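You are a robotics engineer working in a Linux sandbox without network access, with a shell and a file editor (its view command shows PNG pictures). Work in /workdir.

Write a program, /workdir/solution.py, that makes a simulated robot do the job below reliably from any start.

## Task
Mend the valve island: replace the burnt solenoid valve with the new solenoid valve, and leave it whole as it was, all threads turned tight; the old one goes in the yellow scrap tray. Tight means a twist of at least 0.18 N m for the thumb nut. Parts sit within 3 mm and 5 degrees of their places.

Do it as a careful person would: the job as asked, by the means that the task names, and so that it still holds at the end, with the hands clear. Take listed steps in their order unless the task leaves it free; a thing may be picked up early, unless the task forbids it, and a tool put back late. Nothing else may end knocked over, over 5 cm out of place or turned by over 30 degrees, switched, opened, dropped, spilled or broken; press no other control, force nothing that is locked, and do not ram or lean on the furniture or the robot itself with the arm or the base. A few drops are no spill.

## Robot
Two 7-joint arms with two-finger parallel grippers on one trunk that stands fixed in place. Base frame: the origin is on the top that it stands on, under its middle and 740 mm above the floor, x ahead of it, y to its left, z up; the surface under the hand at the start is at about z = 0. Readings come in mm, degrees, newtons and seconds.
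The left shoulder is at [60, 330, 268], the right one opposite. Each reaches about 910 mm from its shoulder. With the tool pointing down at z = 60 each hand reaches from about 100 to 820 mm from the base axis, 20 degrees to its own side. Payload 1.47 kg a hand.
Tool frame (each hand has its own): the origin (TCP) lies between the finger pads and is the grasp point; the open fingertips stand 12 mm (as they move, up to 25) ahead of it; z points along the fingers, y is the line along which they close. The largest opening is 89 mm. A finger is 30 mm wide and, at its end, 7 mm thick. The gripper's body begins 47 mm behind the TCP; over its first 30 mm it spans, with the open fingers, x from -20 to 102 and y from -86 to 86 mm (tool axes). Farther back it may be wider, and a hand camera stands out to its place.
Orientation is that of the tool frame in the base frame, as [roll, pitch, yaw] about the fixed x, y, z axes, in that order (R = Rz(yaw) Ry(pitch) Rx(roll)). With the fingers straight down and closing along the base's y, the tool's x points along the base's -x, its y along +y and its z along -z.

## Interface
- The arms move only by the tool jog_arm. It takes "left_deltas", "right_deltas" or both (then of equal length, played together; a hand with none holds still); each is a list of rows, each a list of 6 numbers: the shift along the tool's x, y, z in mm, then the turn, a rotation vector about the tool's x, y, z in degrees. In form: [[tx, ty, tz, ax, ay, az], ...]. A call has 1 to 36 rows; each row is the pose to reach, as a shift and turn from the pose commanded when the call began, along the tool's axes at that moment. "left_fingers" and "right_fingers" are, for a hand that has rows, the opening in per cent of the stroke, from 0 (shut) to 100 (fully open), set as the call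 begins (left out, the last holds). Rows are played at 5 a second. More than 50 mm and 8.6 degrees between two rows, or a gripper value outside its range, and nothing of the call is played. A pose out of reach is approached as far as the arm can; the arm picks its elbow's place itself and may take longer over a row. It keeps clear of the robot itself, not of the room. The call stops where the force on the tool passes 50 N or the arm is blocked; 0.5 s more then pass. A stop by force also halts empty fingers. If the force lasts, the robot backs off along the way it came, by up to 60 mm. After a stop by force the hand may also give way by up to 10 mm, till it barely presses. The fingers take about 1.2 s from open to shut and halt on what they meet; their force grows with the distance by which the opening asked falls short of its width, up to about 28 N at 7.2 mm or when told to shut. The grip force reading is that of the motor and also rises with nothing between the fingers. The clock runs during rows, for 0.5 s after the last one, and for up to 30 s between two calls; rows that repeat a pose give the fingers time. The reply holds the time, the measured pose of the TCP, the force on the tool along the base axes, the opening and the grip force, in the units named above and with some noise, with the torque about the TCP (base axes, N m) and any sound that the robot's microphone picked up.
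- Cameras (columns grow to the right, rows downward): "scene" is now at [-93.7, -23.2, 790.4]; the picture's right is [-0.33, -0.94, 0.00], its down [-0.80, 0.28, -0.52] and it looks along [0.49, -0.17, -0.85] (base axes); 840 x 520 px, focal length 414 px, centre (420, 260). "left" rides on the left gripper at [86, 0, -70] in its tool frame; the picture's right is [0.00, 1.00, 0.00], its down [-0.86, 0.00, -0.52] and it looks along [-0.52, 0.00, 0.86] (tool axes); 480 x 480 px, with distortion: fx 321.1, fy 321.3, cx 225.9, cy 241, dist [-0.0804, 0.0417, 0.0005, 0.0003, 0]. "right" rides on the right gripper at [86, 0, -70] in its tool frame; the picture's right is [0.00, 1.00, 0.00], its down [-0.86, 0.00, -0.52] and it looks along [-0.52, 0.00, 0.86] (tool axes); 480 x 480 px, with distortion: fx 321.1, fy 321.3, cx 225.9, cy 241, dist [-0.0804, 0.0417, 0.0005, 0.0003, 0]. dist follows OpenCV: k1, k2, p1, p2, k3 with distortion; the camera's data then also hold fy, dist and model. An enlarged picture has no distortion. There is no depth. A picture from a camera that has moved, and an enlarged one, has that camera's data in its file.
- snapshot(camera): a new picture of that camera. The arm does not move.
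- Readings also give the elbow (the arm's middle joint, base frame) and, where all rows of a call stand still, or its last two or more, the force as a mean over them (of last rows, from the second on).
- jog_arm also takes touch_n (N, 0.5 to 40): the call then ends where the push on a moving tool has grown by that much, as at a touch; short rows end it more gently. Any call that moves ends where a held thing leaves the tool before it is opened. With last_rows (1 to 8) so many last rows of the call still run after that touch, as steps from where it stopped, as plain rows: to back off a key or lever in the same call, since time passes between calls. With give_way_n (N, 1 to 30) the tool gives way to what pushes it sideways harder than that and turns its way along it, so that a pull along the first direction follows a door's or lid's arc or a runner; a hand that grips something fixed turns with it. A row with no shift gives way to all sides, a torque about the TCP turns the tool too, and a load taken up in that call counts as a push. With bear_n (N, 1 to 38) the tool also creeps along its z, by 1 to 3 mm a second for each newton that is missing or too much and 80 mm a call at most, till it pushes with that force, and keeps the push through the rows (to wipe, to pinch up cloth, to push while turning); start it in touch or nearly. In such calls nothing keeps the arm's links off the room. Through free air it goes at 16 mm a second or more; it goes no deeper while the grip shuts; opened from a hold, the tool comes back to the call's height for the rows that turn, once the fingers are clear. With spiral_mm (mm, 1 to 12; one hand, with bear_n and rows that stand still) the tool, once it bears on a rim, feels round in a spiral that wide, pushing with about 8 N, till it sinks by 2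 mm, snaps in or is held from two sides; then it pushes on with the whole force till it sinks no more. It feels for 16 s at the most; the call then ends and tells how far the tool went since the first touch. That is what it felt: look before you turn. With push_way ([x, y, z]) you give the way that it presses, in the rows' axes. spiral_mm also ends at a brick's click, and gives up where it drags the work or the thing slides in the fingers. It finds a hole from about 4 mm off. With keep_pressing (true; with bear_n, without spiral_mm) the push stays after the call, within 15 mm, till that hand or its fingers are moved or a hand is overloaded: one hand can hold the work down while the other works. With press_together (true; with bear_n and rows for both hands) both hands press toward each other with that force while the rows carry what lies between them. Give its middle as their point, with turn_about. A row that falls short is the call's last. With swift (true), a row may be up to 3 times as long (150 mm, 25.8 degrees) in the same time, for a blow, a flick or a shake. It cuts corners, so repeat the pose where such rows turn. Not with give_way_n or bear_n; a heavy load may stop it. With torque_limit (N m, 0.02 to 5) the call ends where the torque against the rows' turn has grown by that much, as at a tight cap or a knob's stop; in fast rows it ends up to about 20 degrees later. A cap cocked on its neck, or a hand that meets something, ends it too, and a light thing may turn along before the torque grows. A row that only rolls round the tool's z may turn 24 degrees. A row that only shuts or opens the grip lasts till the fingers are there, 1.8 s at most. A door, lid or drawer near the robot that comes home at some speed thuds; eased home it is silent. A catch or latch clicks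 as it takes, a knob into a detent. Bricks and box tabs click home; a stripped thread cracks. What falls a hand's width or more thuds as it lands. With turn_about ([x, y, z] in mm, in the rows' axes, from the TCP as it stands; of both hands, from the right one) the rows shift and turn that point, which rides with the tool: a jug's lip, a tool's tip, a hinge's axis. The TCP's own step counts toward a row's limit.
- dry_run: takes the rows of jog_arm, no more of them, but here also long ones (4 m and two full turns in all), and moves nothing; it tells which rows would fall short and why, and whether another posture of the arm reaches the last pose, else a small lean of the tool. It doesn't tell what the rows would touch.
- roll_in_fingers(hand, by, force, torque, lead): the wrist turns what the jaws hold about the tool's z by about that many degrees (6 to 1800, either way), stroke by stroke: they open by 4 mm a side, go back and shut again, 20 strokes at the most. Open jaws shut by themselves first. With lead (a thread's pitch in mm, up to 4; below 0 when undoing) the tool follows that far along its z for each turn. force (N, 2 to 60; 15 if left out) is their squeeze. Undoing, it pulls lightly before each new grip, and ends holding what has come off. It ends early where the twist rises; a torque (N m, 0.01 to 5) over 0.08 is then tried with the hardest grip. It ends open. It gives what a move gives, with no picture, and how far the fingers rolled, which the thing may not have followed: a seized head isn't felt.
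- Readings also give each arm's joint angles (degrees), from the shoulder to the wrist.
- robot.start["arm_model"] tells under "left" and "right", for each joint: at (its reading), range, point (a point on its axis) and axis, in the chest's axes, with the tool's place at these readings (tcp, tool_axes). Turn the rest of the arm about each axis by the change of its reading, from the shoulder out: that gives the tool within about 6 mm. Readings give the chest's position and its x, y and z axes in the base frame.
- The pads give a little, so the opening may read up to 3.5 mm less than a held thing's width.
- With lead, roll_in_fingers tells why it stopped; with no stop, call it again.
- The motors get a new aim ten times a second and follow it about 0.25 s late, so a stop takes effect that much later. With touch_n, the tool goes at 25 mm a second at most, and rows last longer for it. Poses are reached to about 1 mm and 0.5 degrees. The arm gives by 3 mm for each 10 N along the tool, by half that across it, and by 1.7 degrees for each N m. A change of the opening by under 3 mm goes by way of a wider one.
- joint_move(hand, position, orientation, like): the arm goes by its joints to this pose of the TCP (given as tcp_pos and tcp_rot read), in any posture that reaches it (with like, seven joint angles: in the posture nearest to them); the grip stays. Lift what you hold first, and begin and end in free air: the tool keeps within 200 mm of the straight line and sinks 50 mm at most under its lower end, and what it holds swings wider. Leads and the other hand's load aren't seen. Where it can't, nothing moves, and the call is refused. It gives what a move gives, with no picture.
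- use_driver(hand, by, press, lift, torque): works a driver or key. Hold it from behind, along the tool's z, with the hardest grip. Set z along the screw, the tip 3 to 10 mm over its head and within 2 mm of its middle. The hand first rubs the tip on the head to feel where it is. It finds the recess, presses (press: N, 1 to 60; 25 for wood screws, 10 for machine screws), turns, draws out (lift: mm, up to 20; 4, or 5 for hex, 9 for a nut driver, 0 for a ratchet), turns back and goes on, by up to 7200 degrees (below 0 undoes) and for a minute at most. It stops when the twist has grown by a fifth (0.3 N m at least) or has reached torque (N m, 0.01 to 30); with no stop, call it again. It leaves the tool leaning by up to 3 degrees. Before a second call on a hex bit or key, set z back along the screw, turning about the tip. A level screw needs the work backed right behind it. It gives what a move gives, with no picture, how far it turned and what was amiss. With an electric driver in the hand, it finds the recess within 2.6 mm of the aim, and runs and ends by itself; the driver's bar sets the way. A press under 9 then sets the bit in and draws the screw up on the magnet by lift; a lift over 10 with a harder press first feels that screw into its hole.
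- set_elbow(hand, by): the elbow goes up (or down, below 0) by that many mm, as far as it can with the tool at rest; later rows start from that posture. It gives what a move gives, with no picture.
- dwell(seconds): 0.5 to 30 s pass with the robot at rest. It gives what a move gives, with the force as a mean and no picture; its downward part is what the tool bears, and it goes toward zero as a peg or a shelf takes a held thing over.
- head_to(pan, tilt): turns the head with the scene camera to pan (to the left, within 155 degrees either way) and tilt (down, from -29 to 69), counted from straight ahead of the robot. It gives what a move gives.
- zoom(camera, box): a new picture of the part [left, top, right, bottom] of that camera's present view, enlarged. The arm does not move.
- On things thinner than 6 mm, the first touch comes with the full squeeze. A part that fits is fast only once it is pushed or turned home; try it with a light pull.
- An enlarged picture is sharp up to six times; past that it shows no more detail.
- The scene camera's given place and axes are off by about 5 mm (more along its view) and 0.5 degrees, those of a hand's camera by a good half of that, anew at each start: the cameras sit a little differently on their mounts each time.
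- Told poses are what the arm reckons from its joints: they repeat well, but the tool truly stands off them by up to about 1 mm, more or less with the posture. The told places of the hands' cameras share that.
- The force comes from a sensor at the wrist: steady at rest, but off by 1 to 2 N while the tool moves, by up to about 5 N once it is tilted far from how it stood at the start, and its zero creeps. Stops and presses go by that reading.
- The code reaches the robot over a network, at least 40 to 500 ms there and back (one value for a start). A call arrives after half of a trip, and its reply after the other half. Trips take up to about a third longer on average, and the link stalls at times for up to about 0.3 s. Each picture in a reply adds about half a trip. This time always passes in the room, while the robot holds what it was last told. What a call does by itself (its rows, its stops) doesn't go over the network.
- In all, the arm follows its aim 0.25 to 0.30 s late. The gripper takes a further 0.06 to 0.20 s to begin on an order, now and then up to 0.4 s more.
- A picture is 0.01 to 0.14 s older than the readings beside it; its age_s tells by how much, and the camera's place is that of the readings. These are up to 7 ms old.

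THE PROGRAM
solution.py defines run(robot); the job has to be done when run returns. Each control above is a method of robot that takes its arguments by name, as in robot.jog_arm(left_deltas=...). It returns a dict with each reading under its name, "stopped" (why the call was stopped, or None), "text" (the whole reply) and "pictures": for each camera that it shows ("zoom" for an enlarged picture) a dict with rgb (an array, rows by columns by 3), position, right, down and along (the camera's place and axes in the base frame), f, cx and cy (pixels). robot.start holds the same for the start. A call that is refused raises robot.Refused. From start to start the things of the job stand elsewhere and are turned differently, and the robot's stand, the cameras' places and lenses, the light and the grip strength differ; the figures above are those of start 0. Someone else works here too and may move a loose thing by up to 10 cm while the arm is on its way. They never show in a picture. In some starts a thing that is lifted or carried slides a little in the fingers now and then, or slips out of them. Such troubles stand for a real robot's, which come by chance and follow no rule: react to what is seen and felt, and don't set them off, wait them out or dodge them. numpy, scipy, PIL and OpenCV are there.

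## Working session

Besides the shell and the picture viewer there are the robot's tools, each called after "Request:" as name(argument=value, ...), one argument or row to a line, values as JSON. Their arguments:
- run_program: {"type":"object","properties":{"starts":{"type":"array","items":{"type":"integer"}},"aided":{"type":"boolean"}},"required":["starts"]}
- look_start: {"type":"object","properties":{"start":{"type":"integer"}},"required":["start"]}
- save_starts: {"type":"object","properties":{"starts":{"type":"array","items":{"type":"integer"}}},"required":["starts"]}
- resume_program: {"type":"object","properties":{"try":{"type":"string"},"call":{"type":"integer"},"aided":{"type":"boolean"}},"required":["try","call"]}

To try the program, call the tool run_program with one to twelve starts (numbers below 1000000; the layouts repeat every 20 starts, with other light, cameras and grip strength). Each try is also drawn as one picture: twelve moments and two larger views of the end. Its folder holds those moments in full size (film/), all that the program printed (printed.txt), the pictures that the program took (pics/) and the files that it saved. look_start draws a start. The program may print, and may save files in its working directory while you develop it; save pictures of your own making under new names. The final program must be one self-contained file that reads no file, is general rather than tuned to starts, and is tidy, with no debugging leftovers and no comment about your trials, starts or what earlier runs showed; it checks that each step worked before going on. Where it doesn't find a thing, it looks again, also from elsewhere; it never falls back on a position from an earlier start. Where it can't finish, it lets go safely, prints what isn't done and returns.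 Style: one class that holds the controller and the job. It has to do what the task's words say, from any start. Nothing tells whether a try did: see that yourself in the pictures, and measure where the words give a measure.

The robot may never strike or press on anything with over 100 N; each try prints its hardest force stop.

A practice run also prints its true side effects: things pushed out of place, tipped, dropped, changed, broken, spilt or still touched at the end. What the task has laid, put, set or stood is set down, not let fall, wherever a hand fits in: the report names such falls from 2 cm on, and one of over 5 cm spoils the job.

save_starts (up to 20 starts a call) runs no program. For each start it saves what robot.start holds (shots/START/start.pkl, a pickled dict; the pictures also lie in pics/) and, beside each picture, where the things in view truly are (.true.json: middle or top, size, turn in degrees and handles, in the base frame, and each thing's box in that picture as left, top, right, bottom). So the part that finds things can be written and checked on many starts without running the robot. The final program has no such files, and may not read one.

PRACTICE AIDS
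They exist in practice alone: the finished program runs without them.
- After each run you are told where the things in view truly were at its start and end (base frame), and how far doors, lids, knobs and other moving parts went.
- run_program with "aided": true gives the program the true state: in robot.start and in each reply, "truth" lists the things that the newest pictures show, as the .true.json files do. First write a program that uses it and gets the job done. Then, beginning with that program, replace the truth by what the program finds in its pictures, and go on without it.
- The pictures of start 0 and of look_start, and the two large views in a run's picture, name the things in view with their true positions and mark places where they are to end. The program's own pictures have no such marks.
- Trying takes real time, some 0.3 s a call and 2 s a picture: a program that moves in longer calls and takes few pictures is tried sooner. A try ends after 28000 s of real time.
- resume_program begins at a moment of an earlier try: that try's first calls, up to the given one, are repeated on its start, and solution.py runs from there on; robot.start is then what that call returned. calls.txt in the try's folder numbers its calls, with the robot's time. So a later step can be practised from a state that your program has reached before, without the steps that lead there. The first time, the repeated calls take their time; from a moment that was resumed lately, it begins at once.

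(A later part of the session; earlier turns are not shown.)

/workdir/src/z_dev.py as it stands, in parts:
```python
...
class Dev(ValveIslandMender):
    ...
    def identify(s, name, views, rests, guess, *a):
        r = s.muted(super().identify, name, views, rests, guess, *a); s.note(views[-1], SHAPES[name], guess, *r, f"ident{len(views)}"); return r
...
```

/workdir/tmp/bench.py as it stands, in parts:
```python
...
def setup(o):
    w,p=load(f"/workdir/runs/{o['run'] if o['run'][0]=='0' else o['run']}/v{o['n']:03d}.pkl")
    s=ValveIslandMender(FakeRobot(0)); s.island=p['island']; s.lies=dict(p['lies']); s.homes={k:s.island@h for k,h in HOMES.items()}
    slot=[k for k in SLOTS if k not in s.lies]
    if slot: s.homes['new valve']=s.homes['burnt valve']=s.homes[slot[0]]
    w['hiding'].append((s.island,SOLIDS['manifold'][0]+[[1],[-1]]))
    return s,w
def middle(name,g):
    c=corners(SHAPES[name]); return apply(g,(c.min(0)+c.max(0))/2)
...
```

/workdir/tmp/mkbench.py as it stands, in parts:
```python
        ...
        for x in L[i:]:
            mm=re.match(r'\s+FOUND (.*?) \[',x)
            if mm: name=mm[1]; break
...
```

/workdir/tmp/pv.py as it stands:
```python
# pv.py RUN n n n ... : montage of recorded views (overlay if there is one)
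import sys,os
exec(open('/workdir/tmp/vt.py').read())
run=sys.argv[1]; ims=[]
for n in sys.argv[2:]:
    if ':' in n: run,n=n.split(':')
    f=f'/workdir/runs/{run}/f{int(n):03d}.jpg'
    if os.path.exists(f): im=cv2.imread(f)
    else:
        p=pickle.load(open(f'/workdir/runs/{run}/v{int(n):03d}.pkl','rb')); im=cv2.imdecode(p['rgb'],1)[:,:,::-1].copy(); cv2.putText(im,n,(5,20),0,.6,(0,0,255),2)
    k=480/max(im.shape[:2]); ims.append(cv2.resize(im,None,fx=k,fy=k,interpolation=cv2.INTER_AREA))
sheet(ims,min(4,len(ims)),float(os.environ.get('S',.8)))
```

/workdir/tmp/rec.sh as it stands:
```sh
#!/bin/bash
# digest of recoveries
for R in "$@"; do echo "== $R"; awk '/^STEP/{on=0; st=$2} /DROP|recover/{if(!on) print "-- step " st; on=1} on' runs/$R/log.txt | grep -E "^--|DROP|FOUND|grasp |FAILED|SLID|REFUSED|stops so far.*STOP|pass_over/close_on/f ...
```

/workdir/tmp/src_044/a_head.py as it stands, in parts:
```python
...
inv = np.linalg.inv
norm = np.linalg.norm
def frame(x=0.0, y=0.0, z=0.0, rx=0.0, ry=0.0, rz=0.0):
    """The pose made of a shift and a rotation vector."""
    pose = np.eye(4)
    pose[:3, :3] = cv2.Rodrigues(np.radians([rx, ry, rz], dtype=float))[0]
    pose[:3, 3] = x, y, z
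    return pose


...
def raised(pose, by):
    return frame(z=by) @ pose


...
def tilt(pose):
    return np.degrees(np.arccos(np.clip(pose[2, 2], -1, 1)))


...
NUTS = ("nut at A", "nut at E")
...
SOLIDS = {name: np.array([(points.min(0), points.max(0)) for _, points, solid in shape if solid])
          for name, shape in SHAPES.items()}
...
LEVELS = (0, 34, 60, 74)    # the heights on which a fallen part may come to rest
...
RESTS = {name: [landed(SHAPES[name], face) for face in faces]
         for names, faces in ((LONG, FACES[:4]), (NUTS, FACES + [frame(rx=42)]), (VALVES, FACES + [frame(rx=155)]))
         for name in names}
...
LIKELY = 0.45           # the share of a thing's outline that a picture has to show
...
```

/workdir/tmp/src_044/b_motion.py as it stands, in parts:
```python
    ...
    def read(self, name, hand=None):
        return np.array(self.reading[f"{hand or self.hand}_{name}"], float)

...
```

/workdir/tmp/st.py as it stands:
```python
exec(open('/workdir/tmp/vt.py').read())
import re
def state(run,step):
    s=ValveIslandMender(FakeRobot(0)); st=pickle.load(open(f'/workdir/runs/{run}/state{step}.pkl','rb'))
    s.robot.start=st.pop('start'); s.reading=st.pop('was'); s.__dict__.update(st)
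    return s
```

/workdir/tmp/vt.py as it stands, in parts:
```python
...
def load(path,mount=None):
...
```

```bash
cd /workdir && grep -n "DROP" runs/045_start509/log.txt; awk '/DROP/{on=1} on' runs/045_start509/log.txt | grep -vE "ident|flat|pose " | sed -E 's/  +/ /g' | cut -c1-175 | sed -n 1,110p
```

```text
98:     DROP nut at A at [-104.   -84.6   46.2] x[-0.69 -0.73  0.01] z[0.01 0.   1.  ]
 DROP nut at A at [-104. -84.6 46.2] x[-0.69 -0.73 0.01] z[0.01 0. 1. ]
#70 t151 put_aside/set_down/reach/swing r {'fingers': 33.33} [-103.9 -84.5 74. ] h-133.7 t0.6 F[-0.4 0.1 0.1] Tz0.0 op29.0 held[-1. 3. 42.] tilt90 
#71 t153 put_aside/set_down/reach/swing r {'fingers': 0} [-103.9 -84.6 73.9] h-133.7 t0.6 F[-0.4 0.1 0.2] Tz0.0 op0.0 held[-1. 3. 41.] tilt90 
#72 t154 recover/fingers r {'fingers': 36.22} [-103.9 -84.5 73.9] h-133.7 t0.6 F[-0.4 0.1 0.2] Tz0.0 op31.8 
#73 t157 recover/feel r {'touch_n': 15} [-103.9 -84.5 104.4] h-133.7 t0.5 F[-0.4 0.1 0. ] Tz-0.01 op31.8 
#74 t158 recover/fingers r {'fingers': 99.56} [-103.9 -84.5 104.2] h-133.7 t0.6 F[-0.4 0. -0.2] Tz-0.01 op88.5 
#75 t162 recover/search/viewpoints/reach/swing r [ -86. -120.3 226.2] h115.9 t10.0 F[-0.4 0. -0.2] Tz-0.02 op88.5 
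#76 recover/search/recognise/look right [0, 0, 480, 480]
#77 recover/search/recognise/look right [159, 97, 279, 216]
#78 t168 recover/search/examine/reach/swing r [-123.4 -51.1 163.4] h116.6 t10.0 F[-0.6 0.1 0.2] Tz0.02 op88.5 
#79 recover/search/examine/look right [170, 145, 274, 248]
#80 t172 recover/search/examine/reach/swing r [-126.2 -100. 164.2] h-123.2 t9.9 F[-0.4 -0.3 0. ] Tz-0.02 op88.5 
#81 recover/search/examine/look right [154, 129, 260, 236]
#82 t177 recover/search/examine/reach/swing r [-83.1 -78. 163.8] h-3.6 t10.1 F[-0.5 -0.2 -0.3] Tz-0.01 op88.5 
#83 recover/search/examine/look right [174, 123, 280, 229]
 FOUND nut at A [-111.6 -76.9 12.6] x[-0.69 -0.73 -0. ] z[ 0.73 -0.69 0. ]
 cpu 6.1
#84 t189 pick/approach/reach/swing r [-100.3 -75.9 82.5] h-133.5 t0.2 F[-0.4 0.3 0.3] Tz0.0 op88.5 
 grasp nut at A right hold[ -9. -15. 7.5] z[ 0. 1. -0.] y[ 0. -0. -1.] w15 gap22 fit False
#85 pick/verify/muted/look right [137, 153, 292, 308]
 verify nut at A right d[ 0.6 0. 0.3 0. 2.5 -0. ] at [-111.8 -77.6 12.6] x[-0.72 -0.7 -0. ] z[ 0.7 -0.72 0. ] err[-0.6 -0.5 0.6]
#86 t192 pick/close_on/move r {'fingers': 41.78} [-99.7 -76.9 82.6] h-136.0 t0.2 F[-0.4 0. 0. ] Tz0.0 op37.4 
#87 t195 pick/close_on/feel r {'touch_n': 6} [-100. -76.5 27.6] h-136.0 t0.2 F[-0.4 0.1 0.1] Tz-0.01 op37.4 
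#88 t197 pick/close_on/fingers r {'fingers': 0} [-99.9 -76.5 27.5] h-136.0 t0.2 F[-0.6 0.1 0.1] Tz0.0 op14.7 
#89 pick/close_on/note_held/look right [126, 226, 292, 391]
#90 t198 pick/move r [-99.9 -76.7 53.1] h-136.0 t0.2 F[-0.3 0. -0.6] Tz-0.01 op14.7 held[-1. 0. 0.] tilt90 
#91 t202 rearrange/put_aside/set_down/reach/move r [-100.1 -76.9 95. ] h-136.0 t0.3 F[-0.4 0.1 -0.4] Tz-0.01 op14.7 held[-1. 0. 0.] tilt90 
#92 t206 rearrange/put_aside/set_down/reach/swing r [-211.6 59.9 95.2] h45.3 t0.0 F[-0.4 0. -0.5] Tz-0.01 op14.7 held[-1. -1. 0.] tilt90 
#93 t207 rearrange/put_aside/set_down/reach/move r [-211.4 60.4 67.4] h44.8 t0.0 F[-0.4 0.1 -0.4] Tz-0.02 op14.7 held[-1. -0. 0.] tilt90 
#94 rearrange/put_aside/set_down/regard/look right [126, 226, 292, 391]
#95 rearrange/put_aside/set_down/regard/look right [76, 137, 346, 407]
 regard nut at A still
 cpu 3.2
#96 t213 rearrange/put_aside/set_down/move r [-211.4 60.4 67.5] h44.8 t0.0 F[-0.4 0.1 -0.3] Tz-0.01 op14.7 held[-1. -0. 1.] tilt90 
#97 t215 rearrange/put_aside/set_down/feel r {'touch_n': 5} [-211.1 60. 41.2] h44.8 t0.0 F[-0.4 0.2 -0.3] Tz-0.01 op14.7 held[-1. 0. 0.] tilt90 
#98 t218 rearrange/put_aside/set_down/feel r {'touch_n': 3} [-211.4 59.8 27.3] h44.8 t0.0 F[-0.4 0.2 0.1] Tz0.0 op14.7 held[-1. 0. 0.] tilt90 STOP10 force 
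#99 t219 rearrange/put_aside/set_down/release/fingers r {'fingers': 30.67} [-211.4 59.8 27.3] h44.8 t0.0 F[-0.3 0. 0.2] Tz-0.01 op27.6 
#100 t220 rearrange/put_aside/set_down/release/move r [-211.3 60.4 82.8] h44.8 t0.1 F[ 0. 0.3 -0.1] Tz-0.01 op27.6 
#101 t223 rearrange/search/viewpoints/reach/swing r [-180.2 26.1 233.3] h118.8 t10.1 F[-0.4 0.1 0. ] Tz-0.02 op27.6 
#102 rearrange/search/recognise/look right [0, 0, 480, 480]
 cpu 6.9
#103 rearrange/search/recognise/look right [155, 87, 273, 205]
#104 t234 rearrange/search/examine/reach/swing r [-213.2 85.7 166.4] h119.0 t10.2 F[-0.1 0. -0.4] Tz0.0 op27.6 
#105 rearrange/search/examine/look right [160, 122, 268, 231]
#106 t238 rearrange/search/examine/reach/swing r [-213.9 36.8 166.3] h-120.8 t9.9 F[-0.3 0.3 0. ] Tz-0.01 op27.6 
#107 rearrange/search/examine/look right [176, 136, 282, 242]
#108 t243 rearrange/search/examine/reach/swing r [-172.8 60. 166.3] h-0.9 t10.1 F[-0.4 0. -0.1] Tz0.0 op27.6 
#109 rearrange/search/examine/look right [156, 141, 261, 245]
 FOUND nut at A [-201. 60.5 12.6] x[0.72 0.7 0. ] z[-0.7 0.72 0. ]
 cpu 6.2
#110 t253 pick/approach/reach/swing r [-219.8 79.6 85.9] h134.0 t30.1 F[-0.1 -0.1 0.3] Tz0.03 op27.6 
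 grasp nut at A right hold[ -0. -18.2 26.9] z[ 0. 0.87 -0.5 ] y[ 1. -0. 0.] w25 gap22 fit False
#111 pick/verify/muted/look right [134, 123, 295, 283]
 verify nut at A right d[-0.2 0. 1.1 0. -0.9 0. ] at [-201.9 61.1 12.6] x[0.71 0.71 0. ] z[-0.71 0.71 0. ] err[-1.7 1. 0.6]
#112 t255 pick/close_on/move r {'fingers': 53.11} [-220.4 80.1 85.5] h134.9 t30.1 F[-0.4 0.1 0.1] Tz0.03 op47.6 
#113 t258 pick/close_on/feel r {'touch_n': 6} [-220.8 80.1 42.8] h135.0 t30.1 F[ 0.2 -0.4 1.5] Tz0.03 op47.6 STOP11 force 
#114 t260 pick/close_on/move r [-220.4 80.1 85.6] h134.9 t30.0 F[-0.1 0. -0.1] Tz0.0 op47.6 
#115 t262 pick/search/viewpoints/reach/swing r [-181.7 26.5 233.6] h119.2 t10.3 F[-0.5 0.2 0.1] Tz-0.02 op47.6 
#116 pick/search/recognise/look right [0, 0, 480, 480]
 cpu 6.3
#117 pick/search/recognise/look right [158, 89, 276, 207]
#118 t272 pick/search/examine/reach/swing r [-212.9 84.7 163.8] h119.0 t10.1 F[-0.4 0.1 0. ] Tz0.0 op47.6 
#119 pick/search/examine/look right [160, 120, 269, 228]
#120 t276 pick/search/examine/reach/swing r [-213.6 36.2 164. ] h-121.0 t9.9 F[-0.3 0. -0.2] Tz-0.01 op47.6 
#121 pick/search/examine/look right [176, 136, 281, 241]
#122 t282 pick/search/examine/reach/swing r [-171.5 60.4 163.4] h-0.9 t10.1 F[-0.4 -0.1 -0.1] Tz0.0 op47.6 
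#123 pick/search/examine/look right [158, 142, 261, 245]
 FOUND nut at A [-200.8 60.4 12.6] x[0.73 0.69 0. ] z[-0.69 0.73 0. ]
 cpu 6.6
#124 t290 pick/approach/reach/swing r [-212.3 59.9 82.4] h43.3 t0.1 F[-0.8 -0.1 0.1] Tz0.0 op47.6 
 grasp nut at A right hold[ -9. -15. 7.5] z[ 0. 1. -0.] y[ 0. -0. -1.] w15 gap22 fit False
#125 pick/verify/muted/look right [136, 152, 292, 307]
 verify nut at A right d[ 1. 0. -0.5 0. -1.8 0. ] at [-199.8 60.7 12.6] x[0.71 0.71 0. ] z[-0.71 0.71 0. ] err[0.4 0.6 0.6]
#126 t292 pick/close_on/move r {'fingers': 41.78} [-211.5 59.5 82.1] h45.0 t0.1 F[-0.4 -0.2 -0.1] Tz0.0 op37.4 
#127 t295 pick/close_on/feel r {'touch_n': 6} [-211.4 59.7 39.4] h45.0 t0.1 F[-0.1 -0.2 0.1] Tz0.0 op37.4 STOP12 force 
#128 t297 pick/close_on/move r [-211.8 59.3 82.5] h45.0 t0.1 F[-0.3 -0.1 -0.2] Tz0.0 op37.4 
#129 t299 pick/search/viewpoints/reach/swing r [-180.3 25.3 232.8] h118.8 t9.9 F[-0.1 0. -0.5] Tz0.0 op37.4 
#130 pick/search/recognise/look right [0, 0, 480, 480]
 cpu 5.3
#131 pick/search/recognise/look right [157, 86, 275, 205]
#132 t309 pick/search/examine/reach/swing r [-213.2 83.4 163.9] h118.9 t10.3 F[-0.3 -0.1 0. ] Tz0.0 op37.4 
#133 pick/search/examine/look right [161, 119, 269, 228]
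#134 t313 pick/search/examine/reach/swing r [-212.9 35.1 163.7] h-121.0 t10.0 F[-0.4 0. -0.2] Tz-0.01 op37.4 
#135 pick/search/examine/look right [176, 135, 282, 240]
#136 t318 pick/search/examine/reach/swing r [-171.3 58.1 164.1] h-0.9 t9.9 F[-0.4 -0.1 0. ] Tz-0.01 op37.4 
#137 pick/search/examine/look right [156, 142, 259, 245]
 FOUND nut at A [-200.8 60.5 12.6] x[0.72 0.69 0. ] z[-0.69 0.72 0. ]
 cpu 5.6
#138 t328 pick/approach/reach/swing r [-201.5 60.9 81.4] h133.9 t0.0 F[-0.4 -0.1 0.1] Tz0.0 op37.4 
 grasp nut at A right hold[ -0. -14.9 0.5] z[ 0. 1. -0.] y[ 1. -0. -0.] w25 gap22 fit False
#139 pick/verify/muted/look right [137, 154, 293, 310]
 verify nut at A right d[-0.1 0. 0.8 0. -1.5 0. ] at [-201.5 61.1 12.6] x[0.7 0.71 0. ] z[-0.71 0.7 0. ] err[-1.3 0.9 0.6]
#140 t330 pick/close_on/move r {'fingers': 53.11} [-201.8 61.8 82.3] h135.1 t0.1 F[-0.2 -0.1 0. ] Tz0.0 op47.6 
#141 t333 pick/close_on/feel r {'touch_n': 6} [-201.2 61.1 27.6] h135.0 t0.1 F[-0.3 -0.1 0. ] Tz0.0 op47.6 
#142 t335 pick/close_on/fingers r {'fingers': 0} [-201.4 61.1 27.8] h135.0 t0.1 F[-0.5 0.2 0.5] Tz0.01 op24.1 
#143 pick/close_on/note_held/look right [128, 227, 293, 391]
#144 t336 pick/move r [-201.7 61.1 52.6] h135.0 t0.1 F[-0.3 0. -0.6] Tz0.01 op24.1 held[-2. -1. 0.] tilt90 
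#145 t338 rearrange/put_aside/set_down/reach/swing r [-199.6 61.3 68.6] h135.0 t0.1 F[-0.4 0.1 0. ] Tz0.0 op24.1 held[-1. -0. 0.] tilt90 
#146 rearrange/put_aside/set_down/regard/look right [128, 227, 293, 391]
 regard nut at A still
#147 t340 rearrange/put_aside/set_down/move r [-199.7 61.1 68.2] h135.0 t0.1 F[-0.4 0. -0.5] Tz-0.01 op24.1 held[-2. 0. 1.] tilt90 
#148 t342 rearrange/put_aside/set_down/feel r {'touch_n': 5} [-199.5 61.1 41.5] h135.0 t0.0 F[-0.5 0.1 -0.5] Tz-0.01 op24.1 held[-2. -0. 0.] tilt90 
#149 t344 rearrange/put_aside/set_down/feel r {'touch_n': 3} [-199.6 61.4 27.7] h135.0 t0.1 F[-0.4 -0.4 0.4] Tz-0.01 op24.1 held[-1. -0. 0.] tilt90 STOP10 force 
#150 t346 rearrange/put_aside/set_down/release/fingers r {'fingers': 42.0} [-199.7 61.4 27.7] h135.0 t0.1 F[-0.5 -0.2 0.2] Tz0.0 op37.1 
#151 t347 rearrange/put_aside/set_down/release/move r [-199.4 61.4 82.7] h135.0 t0.1 F[-0.5 -0.2 -0.2] Tz-0.01 op37.1 
#152 t349 rearrange/search/viewpoints/reach/swing r [-180. 26.3 232.9] h119.2 t10.3 F[-0.4 0. 0.2] Tz-0.01 op36.8 
#153 rearrange/search/recognise/look right [0, 0, 480, 480]
 cpu 6.8
#154 rearrange/search/recognise/look right [157, 89, 276, 207]
#155 t360 rearrange/search/examine/reach/swing r [-211. 85. 163.8] h118.8 t10.1 F[-0.7 -0.1 -0.3] Tz0.02 op37.1 
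```

```bash
cd /workdir && python3 tmp/pv.py 045_start509 102 111 125 139
```

```text
(no output)
```

View /workdir/tmp/a.png

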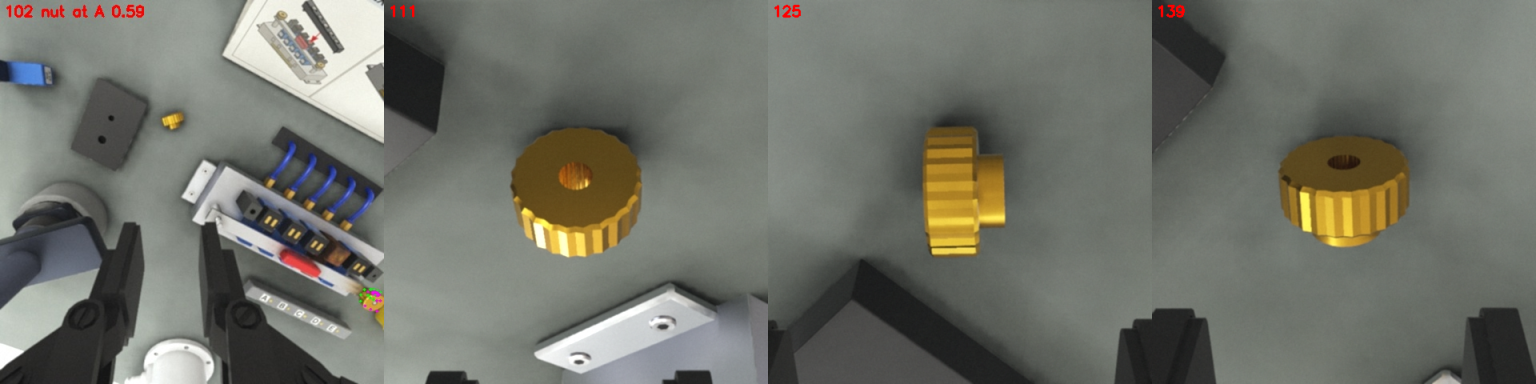

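```bash
cd /workdir && cat tmp/tab.py | head -40; ls shots; python3 - <<'E'
import json,glob,numpy as np
for d in sorted(glob.glob('shots/*'),key=lambda d:int(d.split('/')[1])):
    T={}
    for f in glob.glob(d+'/pics/*.true.json'):
        j=json.load(open(f)); j=j if isinstance(j,list) else j.get('things',j)
        for t in j: T.setdefault(t['name'],t)
    b=T.get('clamp bar'); 
    if not b: print(d,'no bar'); continue
    br=T['contact bridge']; v=np.array(br['centre'][:2])-np.array(b['centre'][:2]); v=v/np.linalg.norm(v); a=np.radians(b['yaw']); x=np.array([np.cos(a),np.sin(a)]); y=np.array([-x[1],x[0]])
    if y@v<0: x,y=-x,-y
    out=[]
    for n,t in T.items():
        if any(k in n for k in('holder','tray','new')):
            p=np.array(t['centre'][:2])-np.array(b['centre'][:2]); out.append(f"{n[:12]} ({p@x:.0f},{p@y:.0f}) yaw {(t['yaw']-np.degrees(np.arctan2(x[1],x[0]))+90)%180-90:.0f}")
    print(d,' | '.join(sorted(out)))
E
```

```text
import json,glob,os,pickle,numpy as np
for s in range(20):
    if not os.path.exists(f'shots/{s}/start.pkl'): continue
    th={}
    for c in ('scene','left','right'):
        for t in json.load(open(f'shots/{s}/pics/000_{c}.true.json'))['things']:
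            th[(t['name'],tuple(t.get('centre',t.get('top'))))]=t
    d=pickle.load(open(f'shots/{s}/start.pkl','rb'))
    print('==',s,'L',d['left_tcp_pos'],'R',d['right_tcp_pos'],d['head pan, tilt'],d['chest position'])
    bar=[t for t in th.values() if t['name']=='clamp bar'][0]
    a=np.radians(bar['yaw']);R=np.array([[np.cos(a),np.sin(a)],[-np.sin(a),np.cos(a)]])
    out=[]
    for t in th.values():
        if t['name'] in('solenoid valve','yellow scrap tray','thumb nut'):continue
        c=np.array(t.get('centre',t.get('top')))
        l=R@(c[:2]-bar['centre'][:2])
        out.append(f"{t['name'][:9]} {c.astype(int).tolist()} y{t['yaw']:.0f} loc{l.round().astype(int).tolist()}"+(f" sz{t['size']}" if t['name'] in ('clamp bar',) else ''))
    print('   '+' | '.join(sorted(out)), len([t for t in th.values() if t['name']=='solenoid valve']))
0
1
10
11
12
13
14
15
16
17
18
19
2
3
4
6
7
8
9Traceback (most recent call last):
  File "<stdin>", line 14, in <module>
KeyError: 'centre'
```

```bash
cd /workdir && python3 - <<'E'
import json,glob,numpy as np
C=lambda t: np.array(t.get('centre',t.get('top')))[:2]
for d in sorted(glob.glob('shots/*'),key=lambda d:int(d.split('/')[1])):
    T={}
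    for f in glob.glob(d+'/pics/*.true.json'):
        for t in json.load(open(f))['things']: T.setdefault(t['name'],t)
    b=T.get('clamp bar'); br=T['contact bridge']; v=C(br)-C(b); a=np.radians(b['yaw']); x=np.array([np.cos(a),np.sin(a)]); y=np.array([-x[1],x[0]])
    if y@v<0: x,y=-x,-y
    out=[]
    for n,t in T.items():
        if any(k in n for k in('holder','tray','new')):
            p=C(t)-C(b); out.append(f"{n[:12]} ({p@x:.0f},{p@y:.0f}) yaw {(t.get('yaw',0)-np.degrees(np.arctan2(x[1],x[0]))+90)%180-90:.0f}")
    print(d,' | '.join(sorted(out)))
print(T.keys()); print([t for n,t in T.items() if 'holder' in n])
E
```

```text
shots/0 new solenoid (-165,110) yaw 35 | scrap tray (300,21) yaw 0 | valve holder (-271,22) yaw 0 | yellow scrap (300,21) yaw 0
shots/1 new solenoid (-193,83) yaw -87 | scrap tray (301,22) yaw 0 | valve holder (-269,22) yaw 0 | yellow scrap (301,22) yaw 0
shots/2 new solenoid (-144,122) yaw -63 | scrap tray (300,23) yaw 0 | valve holder (-270,23) yaw 0 | yellow scrap (300,23) yaw 0
shots/3 new solenoid (-35,-77) yaw 2 | scrap tray (300,23) yaw 0 | valve holder (-270,23) yaw 0 | yellow scrap (300,23) yaw 0
shots/4 new solenoid (-295,120) yaw 74 | scrap tray (301,22) yaw 0 | valve holder (-269,22) yaw 0 | yellow scrap (301,22) yaw 0
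shots/6 new solenoid (-26,-84) yaw 59 | scrap tray (300,23) yaw 0 | valve holder (-270,23) yaw 0 | yellow scrap (300,23) yaw 0
shots/7 new solenoid (-137,-91) yaw 58 | scrap tray (300,22) yaw 0 | valve holder (-270,22) yaw 0 | yellow scrap (300,22) yaw 0
shots/8 new solenoid (-189,115) yaw 18 | scrap tray (300,23) yaw 0 | yellow scrap (300,23) yaw 0
shots/9 new solenoid (-371,33) yaw -65 | scrap tray (300,23) yaw 0 | yellow scrap (300,23) yaw 0
shots/10 new solenoid (-110,-76) yaw 39 | scrap tray (300,23) yaw 0 | yellow scrap (300,23) yaw 0
shots/11 new solenoid (-190,102) yaw 74 | scrap tray (300,23) yaw 0 | valve holder (-270,23) yaw 0 | yellow scrap (300,23) yaw 0
shots/12 new solenoid (-199,-54) yaw 86 | scrap tray (301,22) yaw 0 | valve holder (-269,22) yaw 0 | yellow scrap (301,22) yaw 0
shots/13 new solenoid (-42,-100) yaw 15 | scrap tray (301,22) yaw 0 | valve holder (-269,22) yaw 0 | yellow scrap (301,22) yaw 0
shots/14 new solenoid (-165,115) yaw 18 | scrap tray (301,22) yaw 0 | valve holder (-269,22) yaw 0 | yellow scrap (301,22) yaw 0
shots/15 new solenoid (-255,169) yaw 74 | scrap tray (301,22) yaw 0 | valve holder (-269,22) yaw 0 | yellow scrap (301,22) yaw 0
shots/16 new solenoid (-134,-69) yaw -71 | scrap tray (300,23) yaw 0 | valve holder (-270,23) yaw 0 | yellow scrap (300,23) yaw 0
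shots/17 new solenoid (-185,22) yaw -16 | scrap tray (300,23) yaw 0 | valve holder (-270,23) yaw 0 | yellow scrap (300,23) yaw 0
shots/18 new solenoid (-361,103) yaw -68 | scrap tray (300,21) yaw 0 | valve holder (-271,22) yaw 0 | yellow scrap (300,21) yaw 0
shots/19 new solenoid (-291,190) yaw -79 | scrap tray (301,22) yaw 0 | valve holder (-269,22) yaw 0 | yellow scrap (301,22) yaw 0
dict_keys(['clamp bar', 'solenoid valve', 'new solenoid valve', 'thumb nut', 'contact bridge', 'burnt solenoid valve', 'yellow scrap tray', 'leaflet', 'valve holder', 'scrap tray'])
[{'name': 'valve holder', 'centre': [170.0, 28.0, 8.0], 'size': [60.0, 90.0, 16.0], 'yaw': -45.0, 'tilt': 0, 'foot_top_z': [0.0, 16.0], 'box': [346, 343, 396, 390]}]
```

```bash
cd /workdir && W=170 tmp/rec.sh 045_start502 | cut -c1-150; grep -n "FAILED" runs/045_start502/log.txt; tail -32 runs/045_start502/log.txt | sed -E 's/  +/ /g' | cut -c1-190
```

```text
== 045_start502
-- step 1
 DROP bridge at [99.3 -90.3 76.8] z[-0. 0. 1.]
 ident3 bridge 0.97 err[-0.2 0.6 0.1] truetilt0
 FOUND bridge [100.1 -87. -0. ] z[0. 0. 1.]
-- step 2
 DROP nut at A at [-119. 7. 97.4] z[-0.01 -0.01 1. ]
 ident3 nut at A 0.67 err[-0.2 0.2 0.6] truetilt90
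 FOUND nut at A [-213.7 20.3 12.6] z[0.73 0.69 0. ]
 grasp nut at A right hold[-0. -14.9 0.5] z[0. 1. -0.] w25 gap22 fit False
 ident3 nut at A 0.68 err[-0. 0.1 0.6] truetilt90
 FOUND nut at A [-213.6 20.2 12.6] z[0.72 0.69 0. ]
 grasp nut at A right hold[9. -15. 7.5] z[0. 1. 0.] w15 gap22 fit False
 ident3 nut at A 0.61 err[-0.7 0.4 0.6] truetilt90
 FOUND nut at A [-196.8 126.2 12.6] z[0.74 -0.67 0. ]
 ident3 new valve 0.93 err[-0.1 0.1 -0.4] truetilt0
 FOUND new valve [-143.2 121.5 0. ] z[0. 0. 1.]
 grasp nut at A right hold[0. -14.9 0.5] z[-0. 1. -0.] w25 gap21 fit False
 ident3 nut at A 0.68 err[-0.3 -0.1 0.6] truetilt90
 FOUND nut at A [-249.4 130.2 12.6] z[-0.03 -1. 0. ]
 grasp nut at A right hold[-0. -18.2 26.9] z[0. 0.87 -0.5 ] w25 gap22 fit False
 ident3 nut at A 0.96 err[-0. 0.2 -0.5] truetilt0
 FOUND nut at A [429.6 78.4 0. ] z[0. 0. 1.]
-- step 3
 DROP nut at E at [133.2 5. 94.2] z[-0.03 -0.01 1. ]
 ident3 nut at A 0.53 err[-0.5 0.5 -5.6] truetilt180
 FOUND nut at E [223.7 -26.3 -5. ] z[0.06 0.03 1. ]
 grasp nut at E NONE
FAILED RuntimeError('no hand can get at the nut at E') go:1607 <lambda>:1479 carry:1646 carry:1308 pick:1145 nudge:1112
338:FAILED RuntimeError('no hand can get at the nut at E') go:1607 <lambda>:1479 carry:1646 carry:1308 pick:1145 nudge:1112
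#211 t608 unscrew/weigh r [112.2 -0.1 100.6] h-152.9 t0.2 F[ 0.1 0.1 -0.5] Tz0.0 op24.4 
#212 t610 unscrew/feel r {'touch_n': 8} [112.2 0.2 116.6] h-152.9 t0.2 F[ 0.4 0.1 -0.8] Tz0.0 op24.4 
#213 unscrew/note_held/look right [147, 238, 290, 381]
 pose nut at A 0.79 d[-0.9 -0.2 -0.6 0. 1.3 -0. ] at [112.8 0.8 88. ] x[-0.89 -0.45 -0.02] z[-0.02 -0.01 1. ] err[-0.3 0.6 -0.5] truetilt0
#214 t612 unscrew/move r [112. -0.5 128.4] h-152.9 t0.2 F[ 0.2 0.1 -0.7] Tz-0.01 op24.4 held[-0. -0. -0.] tilt0 
#215 t614 put_aside/set_down/reach/swing r [132.5 4.8 122.2] h161.0 t1.6 F[ 0.3 0.3 -0.3] Tz0.0 op24.4 held[ 0. -1. -0.] tilt2 
 DROP nut at E at [133.2 5. 94.2] x[-0.95 0.33 -0.02] z[-0.03 -0.01 1. ]
#216 t615 put_aside/set_down/reach/swing r {'fingers': 33.33} [132.5 4.9 122.1] h161.1 t1.4 F[ 0.1 0.1 -0.1] Tz0.01 op29.2 held[-95. -1. 96.] tilt180 
#217 t617 put_aside/set_down/reach/swing r {'fingers': 0} [132.5 4.9 122.1] h161.1 t1.4 F[ 0.4 0.1 -0.1] Tz0.0 op0.0 held[-95. -1. 96.] tilt180 
#218 t618 recover/fingers r {'fingers': 36.22} [132.5 4.9 122. ] h161.1 t1.4 F[0.3 0.1 0. ] Tz0.01 op31.8 
#219 t621 recover/feel r {'touch_n': 15} [132.2 4.4 153. ] h161.1 t1.4 F[ 0.1 0.6 -0.3] Tz0.0 op31.8 
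#220 t623 recover/fingers r {'fingers': 99.56} [132.3 4.4 152.8] h161.1 t1.3 F[ 0.2 0.4 -0.4] Tz0.0 op88.4 
#221 t626 recover/search/viewpoints/reach/swing r [118.4 -32.4 226.3] h68.2 t10.3 F[0.3 0.3 0.1] Tz0.01 op88.4 
#222 recover/search/recognise/look right [0, 0, 480, 480]
 flat nut at A 0.68 d[ -6.2 1.6 0. 0. 0. 124.2] at [222.8 -24.5 0. ] x[ 0.74 -0.67 0. ] z[0. 0. 1.] err[-1.8 2.1 -0.5] truetilt180
 flat nut at A 0.55 d[-110.4 35.7 -74. -0. -0. 128.2] at [40.1 27.6 89. ] x[0.95 0.3 0. ] z[ 0. -0. -1.] err[-184.6 54.3 73.5] truetilt180
 cpu 4.8
#223 recover/search/recognise/look right [265, 90, 383, 207]
 ident1 nut at A 0.68 d[ -1.2 -17.3 -4.5 -19.8 2.2 -0.7] at [224. -26.3 -10.1] x[ 0.51 0.86 -0.04] z[ 0.34 -0.16 0.92] err[ 1.9 -0.9 -11.2] truetilt180
#224 t634 recover/search/examine/reach/swing r [241.6 -4.5 152.4] h52.4 t10.3 F[ 0.1 0. -0.1] Tz0.01 op88.4 
#225 recover/search/examine/look right [176, 129, 278, 231]
#226 t637 recover/search/examine/reach/swing r [196.5 -22.5 152.3] h172.6 t10.2 F[ 0.2 0.2 -0.2] Tz0.0 op88.4 
#227 recover/search/examine/look right [171, 135, 271, 235]
#228 t643 recover/search/examine/reach/swing r [235.2 -52.2 152.5] h-67.6 t10.2 F[ 0.5 -0.1 0. ] Tz0.02 op88.4 
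#229 recover/search/examine/look right [168, 128, 270, 230]
 ident3 nut at A 0.53 d[ -0.3 2.2 4.6 -19.8 1.1 1.2] at [223.7 -26.3 -5. ] x[ 0.49 0.87 -0.05] z[0.06 0.03 1. ] err[-0.5 0.5 -5.6] truetilt180
 FOUND nut at E [223.7 -26.3 -5. ] x[-0.94 0.33 0.05] z[0.06 0.03 1. ]
 grasp nut at E NONE
FAILED RuntimeError('no hand can get at the nut at E') go:1607 <lambda>:1479 carry:1646 carry:1308 pick:1145 nudge:1112
 cpu 7.4
#230 t652 let_go/fingers r {'fingers': 99.56} [235.1 -52.2 152.4] h-67.5 t10.2 F[0.1 0. 0. ] Tz0.01 op88.4 
#231 t653 let_go r [234.8 -52.5 219.9] h-67.5 t10.2 F[ 0.4 0.1 -0.2] Tz0.02 op88.4 
```

```bash
cd /workdir && python3 tmp/pv.py 045_start502 223 225 227 229; cat tmp/vt.py | head -60; cat tmp/bench2.py | head -80
```

```text
import sys,pickle,time,glob,json,os
exec(''.join(open('/workdir/src/'+f).read() for f in sorted(os.listdir('/workdir/src')) if f[0] in 'abcdefg'))
np.set_printoptions(precision=2,suppress=True,linewidth=200)
class FakeRobot:
    Refused=KeyError
    def __init__(s,n): s.start=pickle.load(open(f'/workdir/shots/{n}/start.pkl','rb'))
v=ValveIslandMender(FakeRobot(0))
def load(path,mount=None):
    p=pickle.load(open(path,'rb'))
    if p['rgb'].ndim<3: p['rgb']=cv2.imdecode(p['rgb'],1)
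    if p.get('tool') is None:
        v.note_camera('scene',p)
        if p.get('mount') is not None and p['mount'][2,3]>300: v.mount['scene']=p['mount']
        w=v.make_view(p,'scene'); w['rgb']=p['rgb']; return w,p
    T=p['tool']; v.tool=lambda h=None:T; v.hand='right'; v.reading['right_opening']=p['opening']
    v.mount['right']=p['mount'] if mount is None else mount
    w=v.make_view(p,'right'); w['rgb']=p['rgb']; w['tool']=T; return w,p
def draw(w,shape,pose,txt='',im=None,tol=.64):
    im=w['rgb'][:,:,::-1].copy() if im is None else im
    if pose is not None:
        e=v.edges(w,shape,pose,tol/.64*1.2); px=v.project(w,apply(inv(w['camera'])@pose,e['places']))
        for q,c,m in zip(px,e['clear'],e['miss']): cv2.circle(im,(int(q[0]*16),int(q[1]*16)),20,(0,255,0) if c>.5 and abs(m)<tol else (255,0,255),-1,cv2.LINE_AA,4)
    cv2.putText(im,txt,(5,20),0,.6,(0,0,255),2); return im
def sheet(ims,cols,sc=1,out='/workdir/tmp/a.png'):
    h=max(i.shape[0] for i in ims); w=max(i.shape[1] for i in ims)
    ims=[cv2.copyMakeBorder(i,0,h-i.shape[0],0,w-i.shape[1],0) for i in ims]
    while len(ims)%cols: ims.append(ims[0]*0)
    m=np.vstack([np.hstack(ims[i:i+cols]) for i in range(0,len(ims),cols)])
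    cv2.imwrite(out,cv2.resize(m,None,fx=sc,fy=sc,interpolation=cv2.INTER_AREA))
def truth(n):
    th={}
    for c in ('scene','left','right'):
        for t in json.load(open(f'/workdir/shots/{n}/pics/000_{c}.true.json'))['things']: th[t['name']]=t
    return th
# bench2.py TAG [names]: store all candidates with their scores, so that rankings can be tried quickly
exec(open('/workdir/tmp/bench.py').read().split("if __name__")[0])
def cands(o):
    s,w=setup(o); name=o['name']; near=s.lies.get(name); t=time.process_time()
    rests=[raised(r,l) for l in LEVELS for r in RESTS[name]]; C=[]
    for un,shown in ((1,s.unexplained(name,w)),(0,w)):
        for ri,rest in enumerate(rests):
            gs=[g for g in s.guesses(shown,SHAPES[name],rest,s.island[:3,3],1000,30)]
            gs=[(i,g) for i,g in enumerate(gs) if s.plausible(name,g)]
            for j,(i,g) in enumerate(gs):
                e=norm((middle(name,g)-o['truth']['centre'])[:2])
                c=dict(un=un,ri=ri,i=i,j=j,e0=e,d=norm((g-near)[:2,3]),g=g)
                if j<4 or e<15:
                    p,sc=s.fit_flat([w],SHAPES[name],[g],(8,3))[0]
                    c.update(p=p,sc=sc,e=norm((middle(name,p)-o['truth']['centre'])[:2]),ok=s.plausible(name,p))
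                C.append(c)
    px=s.project(w,apply(inv(w['camera']),o['truth']['centre']))
    return dict(o,C=C,t=time.process_time()-t,inpic=bool(s.in_picture(w,px)))
if __name__=='__main__':
    from multiprocessing import Pool
    old=pickle.load(open('/workdir/tmp/bench_old.pkl','rb'))
    sel=[o for k,(o,x) in enumerate(zip(B,old)) if x['inpic'] and (not x['e'] or x['e'][0]>=25 or k%6==0) and (len(sys.argv)<3 or o['name'].startswith(tuple(sys.argv[2:])))]
    print(len(sel),flush=True)
    R=Pool(2).map(cands,sel,1); pickle.dump(R,open(f'/workdir/tmp/bench_{sys.argv[1]}.pkl','wb'))
```

View /workdir/tmp/a.png

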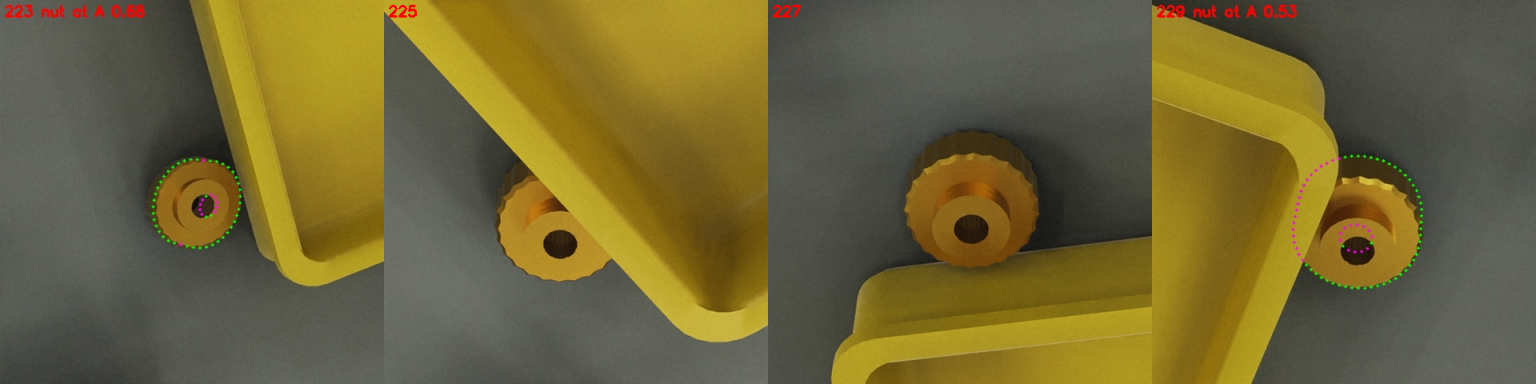

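```bash
cd /workdir && cat tmp/bench.py | head -60; cat tmp/ed.py; grep -c ident3 runs/0[3-4]*/log.txt | awk -F: '{s+=$2} END{print s}'
```

```text
# bench.py TAG : rank of the first good guess in each recorded search view
import os; os.environ['OMP_NUM_THREADS']=os.environ['OPENBLAS_NUM_THREADS']='1'
exec(open('/workdir/tmp/st.py').read())
cv2.setNumThreads(1)
B=pickle.load(open('/workdir/tmp/bench.pkl','rb'))
def setup(o):
    w,p=load(f"/workdir/runs/{o['run'] if o['run'][0]=='0' else o['run']}/v{o['n']:03d}.pkl")
    s=ValveIslandMender(FakeRobot(0)); s.island=p['island']; s.lies=dict(p['lies']); s.homes={k:s.island@h for k,h in HOMES.items()}
    slot=[k for k in SLOTS if k not in s.lies]
    if slot: s.homes['new valve']=s.homes['burnt valve']=s.homes[slot[0]]
    w['hiding'].append((s.island,SOLIDS['manifold'][0]+[[1],[-1]]))
    return s,w
def middle(name,g):
    c=corners(SHAPES[name]); return apply(g,(c.min(0)+c.max(0))/2)
def one(o):
    s,w=setup(o); name=o['name']; near=s.lies.get(name); t=time.process_time()
    rests=[raised(r,l) for l in LEVELS for r in RESTS[name]]
    if hasattr(s,'shortlist'): G=s.shortlist(name,w,rests,near,[])
    else:
        gs=s.conjectures(name,w,rests,s.island[:3,3],1000,60)
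        gs.sort(key=lambda g:norm((g-near)[:2,3])+1000*s.explained(name,w,g)); G=[]
        for g in gs:
            if len(G)<6 and all(norm((g-x)[:3,3])>35 for x in G): G.append(g)
    e=[norm((middle(name,g)-o['truth']['centre'])[:2]) for g in G]
    px=s.project(w,apply(inv(w['camera']),o['truth']['centre']))
    return dict(o,e=e,t=time.process_time()-t,inpic=bool(s.in_picture(w,px)))
def report(R):
    import collections
    for name in ('bridge','bar','nut','new valve','burnt valve'):
        r=[x for x in R if x['name'].startswith(name) and x['inpic']]
        rank=[next((i for i,e in enumerate(x['e']) if e<25),9) for x in r]
        print(f"{name:12} n{len(r)}",sorted(collections.Counter(rank).items()),'t %.1f'%np.mean([x['t'] for x in r] or [0]))
if __name__=='__main__':
    from multiprocessing import Pool
    sel=[o for o in B if len(sys.argv)<3 or o['name'].startswith(tuple(sys.argv[2:]))]
    R=Pool(2).map(one,sel,1); pickle.dump(R,open(f'/workdir/tmp/bench_{sys.argv[1]}.pkl','wb')); report(R)
def sub(f,a,b):
    f='/workdir/src/'+f; s=open(f).read(); assert s.count(a)==1,(f,a,s.count(a)); open(f,'w').write(s.replace(a,b))
def redef(f,name,new):
    import re
    f='/workdir/src/'+f; s=open(f).read()
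    m=re.search(r'^(    @staticmethod\n)?    def '+name+r'\(.*?(?=^    def |^    @|^    # ---|^def |\Z)',s,re.S|re.M); assert m,name
    open(f,'w').write(s[:m.start()]+(new.strip('\n')+'\n\n' if new else '')+s[m.end():])
223
```

```bash
cd /workdir && rm -rf tmp/src_045 && cp -r src tmp/src_045 && cat > tmp/bench3.py <<'E'
# bench3.py TAG : identify() on all recorded examine views
exec(open('/workdir/tmp/bench.py').read().split("if __name__")[0])
TRUE = {"bridge": "contact bridge", "bar": "clamp bar", "new valve": "new solenoid valve", "burnt valve": "burnt solenoid valve", NUTS[0]: "thumb nut", NUTS[1]: "thumb nut"}
def vec(t): return np.array([float(x) for x in t.split()])
def cases():
    out=[]
    for f in sorted(glob.glob('/workdir/runs/0*/log.txt')):
        run=f.split('/')[-2]
        if int(run[:3])<26: continue
        L=open(f).read().split('\n'); looks=[]; g=None
        for i,l in enumerate(L):
            m=re.match(r'\s+ident1 (.*?) [\d.-]+ d\[.*?\] at \[(.*?)\] x\[(.*?)\] z\[(.*?)\]',l)
            if m: g=m; looks=[]
            m=re.match(r'#(\d+) .*examine/look',l)
            if m: looks.append(int(m[1]))
            if l.strip().startswith('ident3') and g and len(looks)==3:
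                name=g[1]
                nx=next((re.match(r'\s+FOUND (.*?) \[',x) for x in L[i:] if 'FOUND' in x),None)
                if name.startswith('nut'):
                    if not nx or not nx[1].startswith('nut'): continue
                    name=nx[1]
                out.append(dict(run=run,looks=looks,name=name,p=vec(g[2]),x=vec(g[3]),z=vec(g[4])))
    return out
def one3(o):
    ws=[]
    for n in o['looks']:
        s,w=setup(dict(run=o['run'],n=n)); ws.append(w)
        if os.environ.get('HIDE') and 'tray' in s.lies: w['hiding']+=[(s.lies['tray'],b+[[1],[-1]]) for b in SOLIDS['tray'][1:]]
    p=pickle.load(open(f"/workdir/runs/{o['run']}/v{n:03d}.pkl",'rb')); name=o['name']
    z=o['z']/norm(o['z']); x=o['x']-z*(o['x']@z); x/=norm(x); g=frame(*o['p']); g[:3,:3]=np.c_[x,np.cross(z,x),z]; g=s.island@g
    T=[t for t in p['truth'] or [] if t['name']==TRUE[name] and 'centre' in t]
    if not T: return None
    T=min(T,key=lambda t:norm(t['centre']-middle(name,g))); t=time.process_time()
    pose,score=s.identify(name,ws,[raised(r,l) for l in LEVELS for r in RESTS[name]],g,1.0)
    return dict(o,there=norm((T['centre']-middle(name,g))[:2])<60,e=norm(middle(name,pose)-T['centre']),dt=abs(tilt(pose)-T['tilt']),score=score,tt=T['tilt'],t=time.process_time()-t,at=(inv(s.island)@pose)[:3,3].round())
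def report3(R):
    R=[r for r in R if r]
    for r in R:
        good=r['e']<3 and r['dt']<10 and r['score']>LIKELY
        if r['there'] and not good or not r['there'] and r['score']>LIKELY: print(r['run'],r['looks'][0],r['name'],'there' if r['there'] else 'ABSENT',r['at'],f"e{r['e']:.1f} dt{r['dt']:.0f} tt{r['tt']} s{r['score']:.2f}")
    print(len(R),'cases',sum(r['there'] for r in R),'there; t %.1f'%np.mean([r['t'] for r in R]))
if __name__=='__main__':
    from multiprocessing import Pool
    C=cases(); seen=[]; K=[]
    for c in C:
        if not any(k['run']==c['run'] and k['name']==c['name'] and norm(k['p']-c['p'])<6 and k['z']@c['z']>.8 for k in K): K.append(c)
    print(len(C),len(K),flush=True)
    R=Pool(2).map(one3,K,1); pickle.dump(R,open(f'/workdir/tmp/bench3_{sys.argv[1]}.pkl','wb')); report3(R)
E
time python3 tmp/bench3.py old
```

```text
394 284
Still running in the background as job /tmp/bash_jobs.1000/b91035140772 (pid 12097).
```

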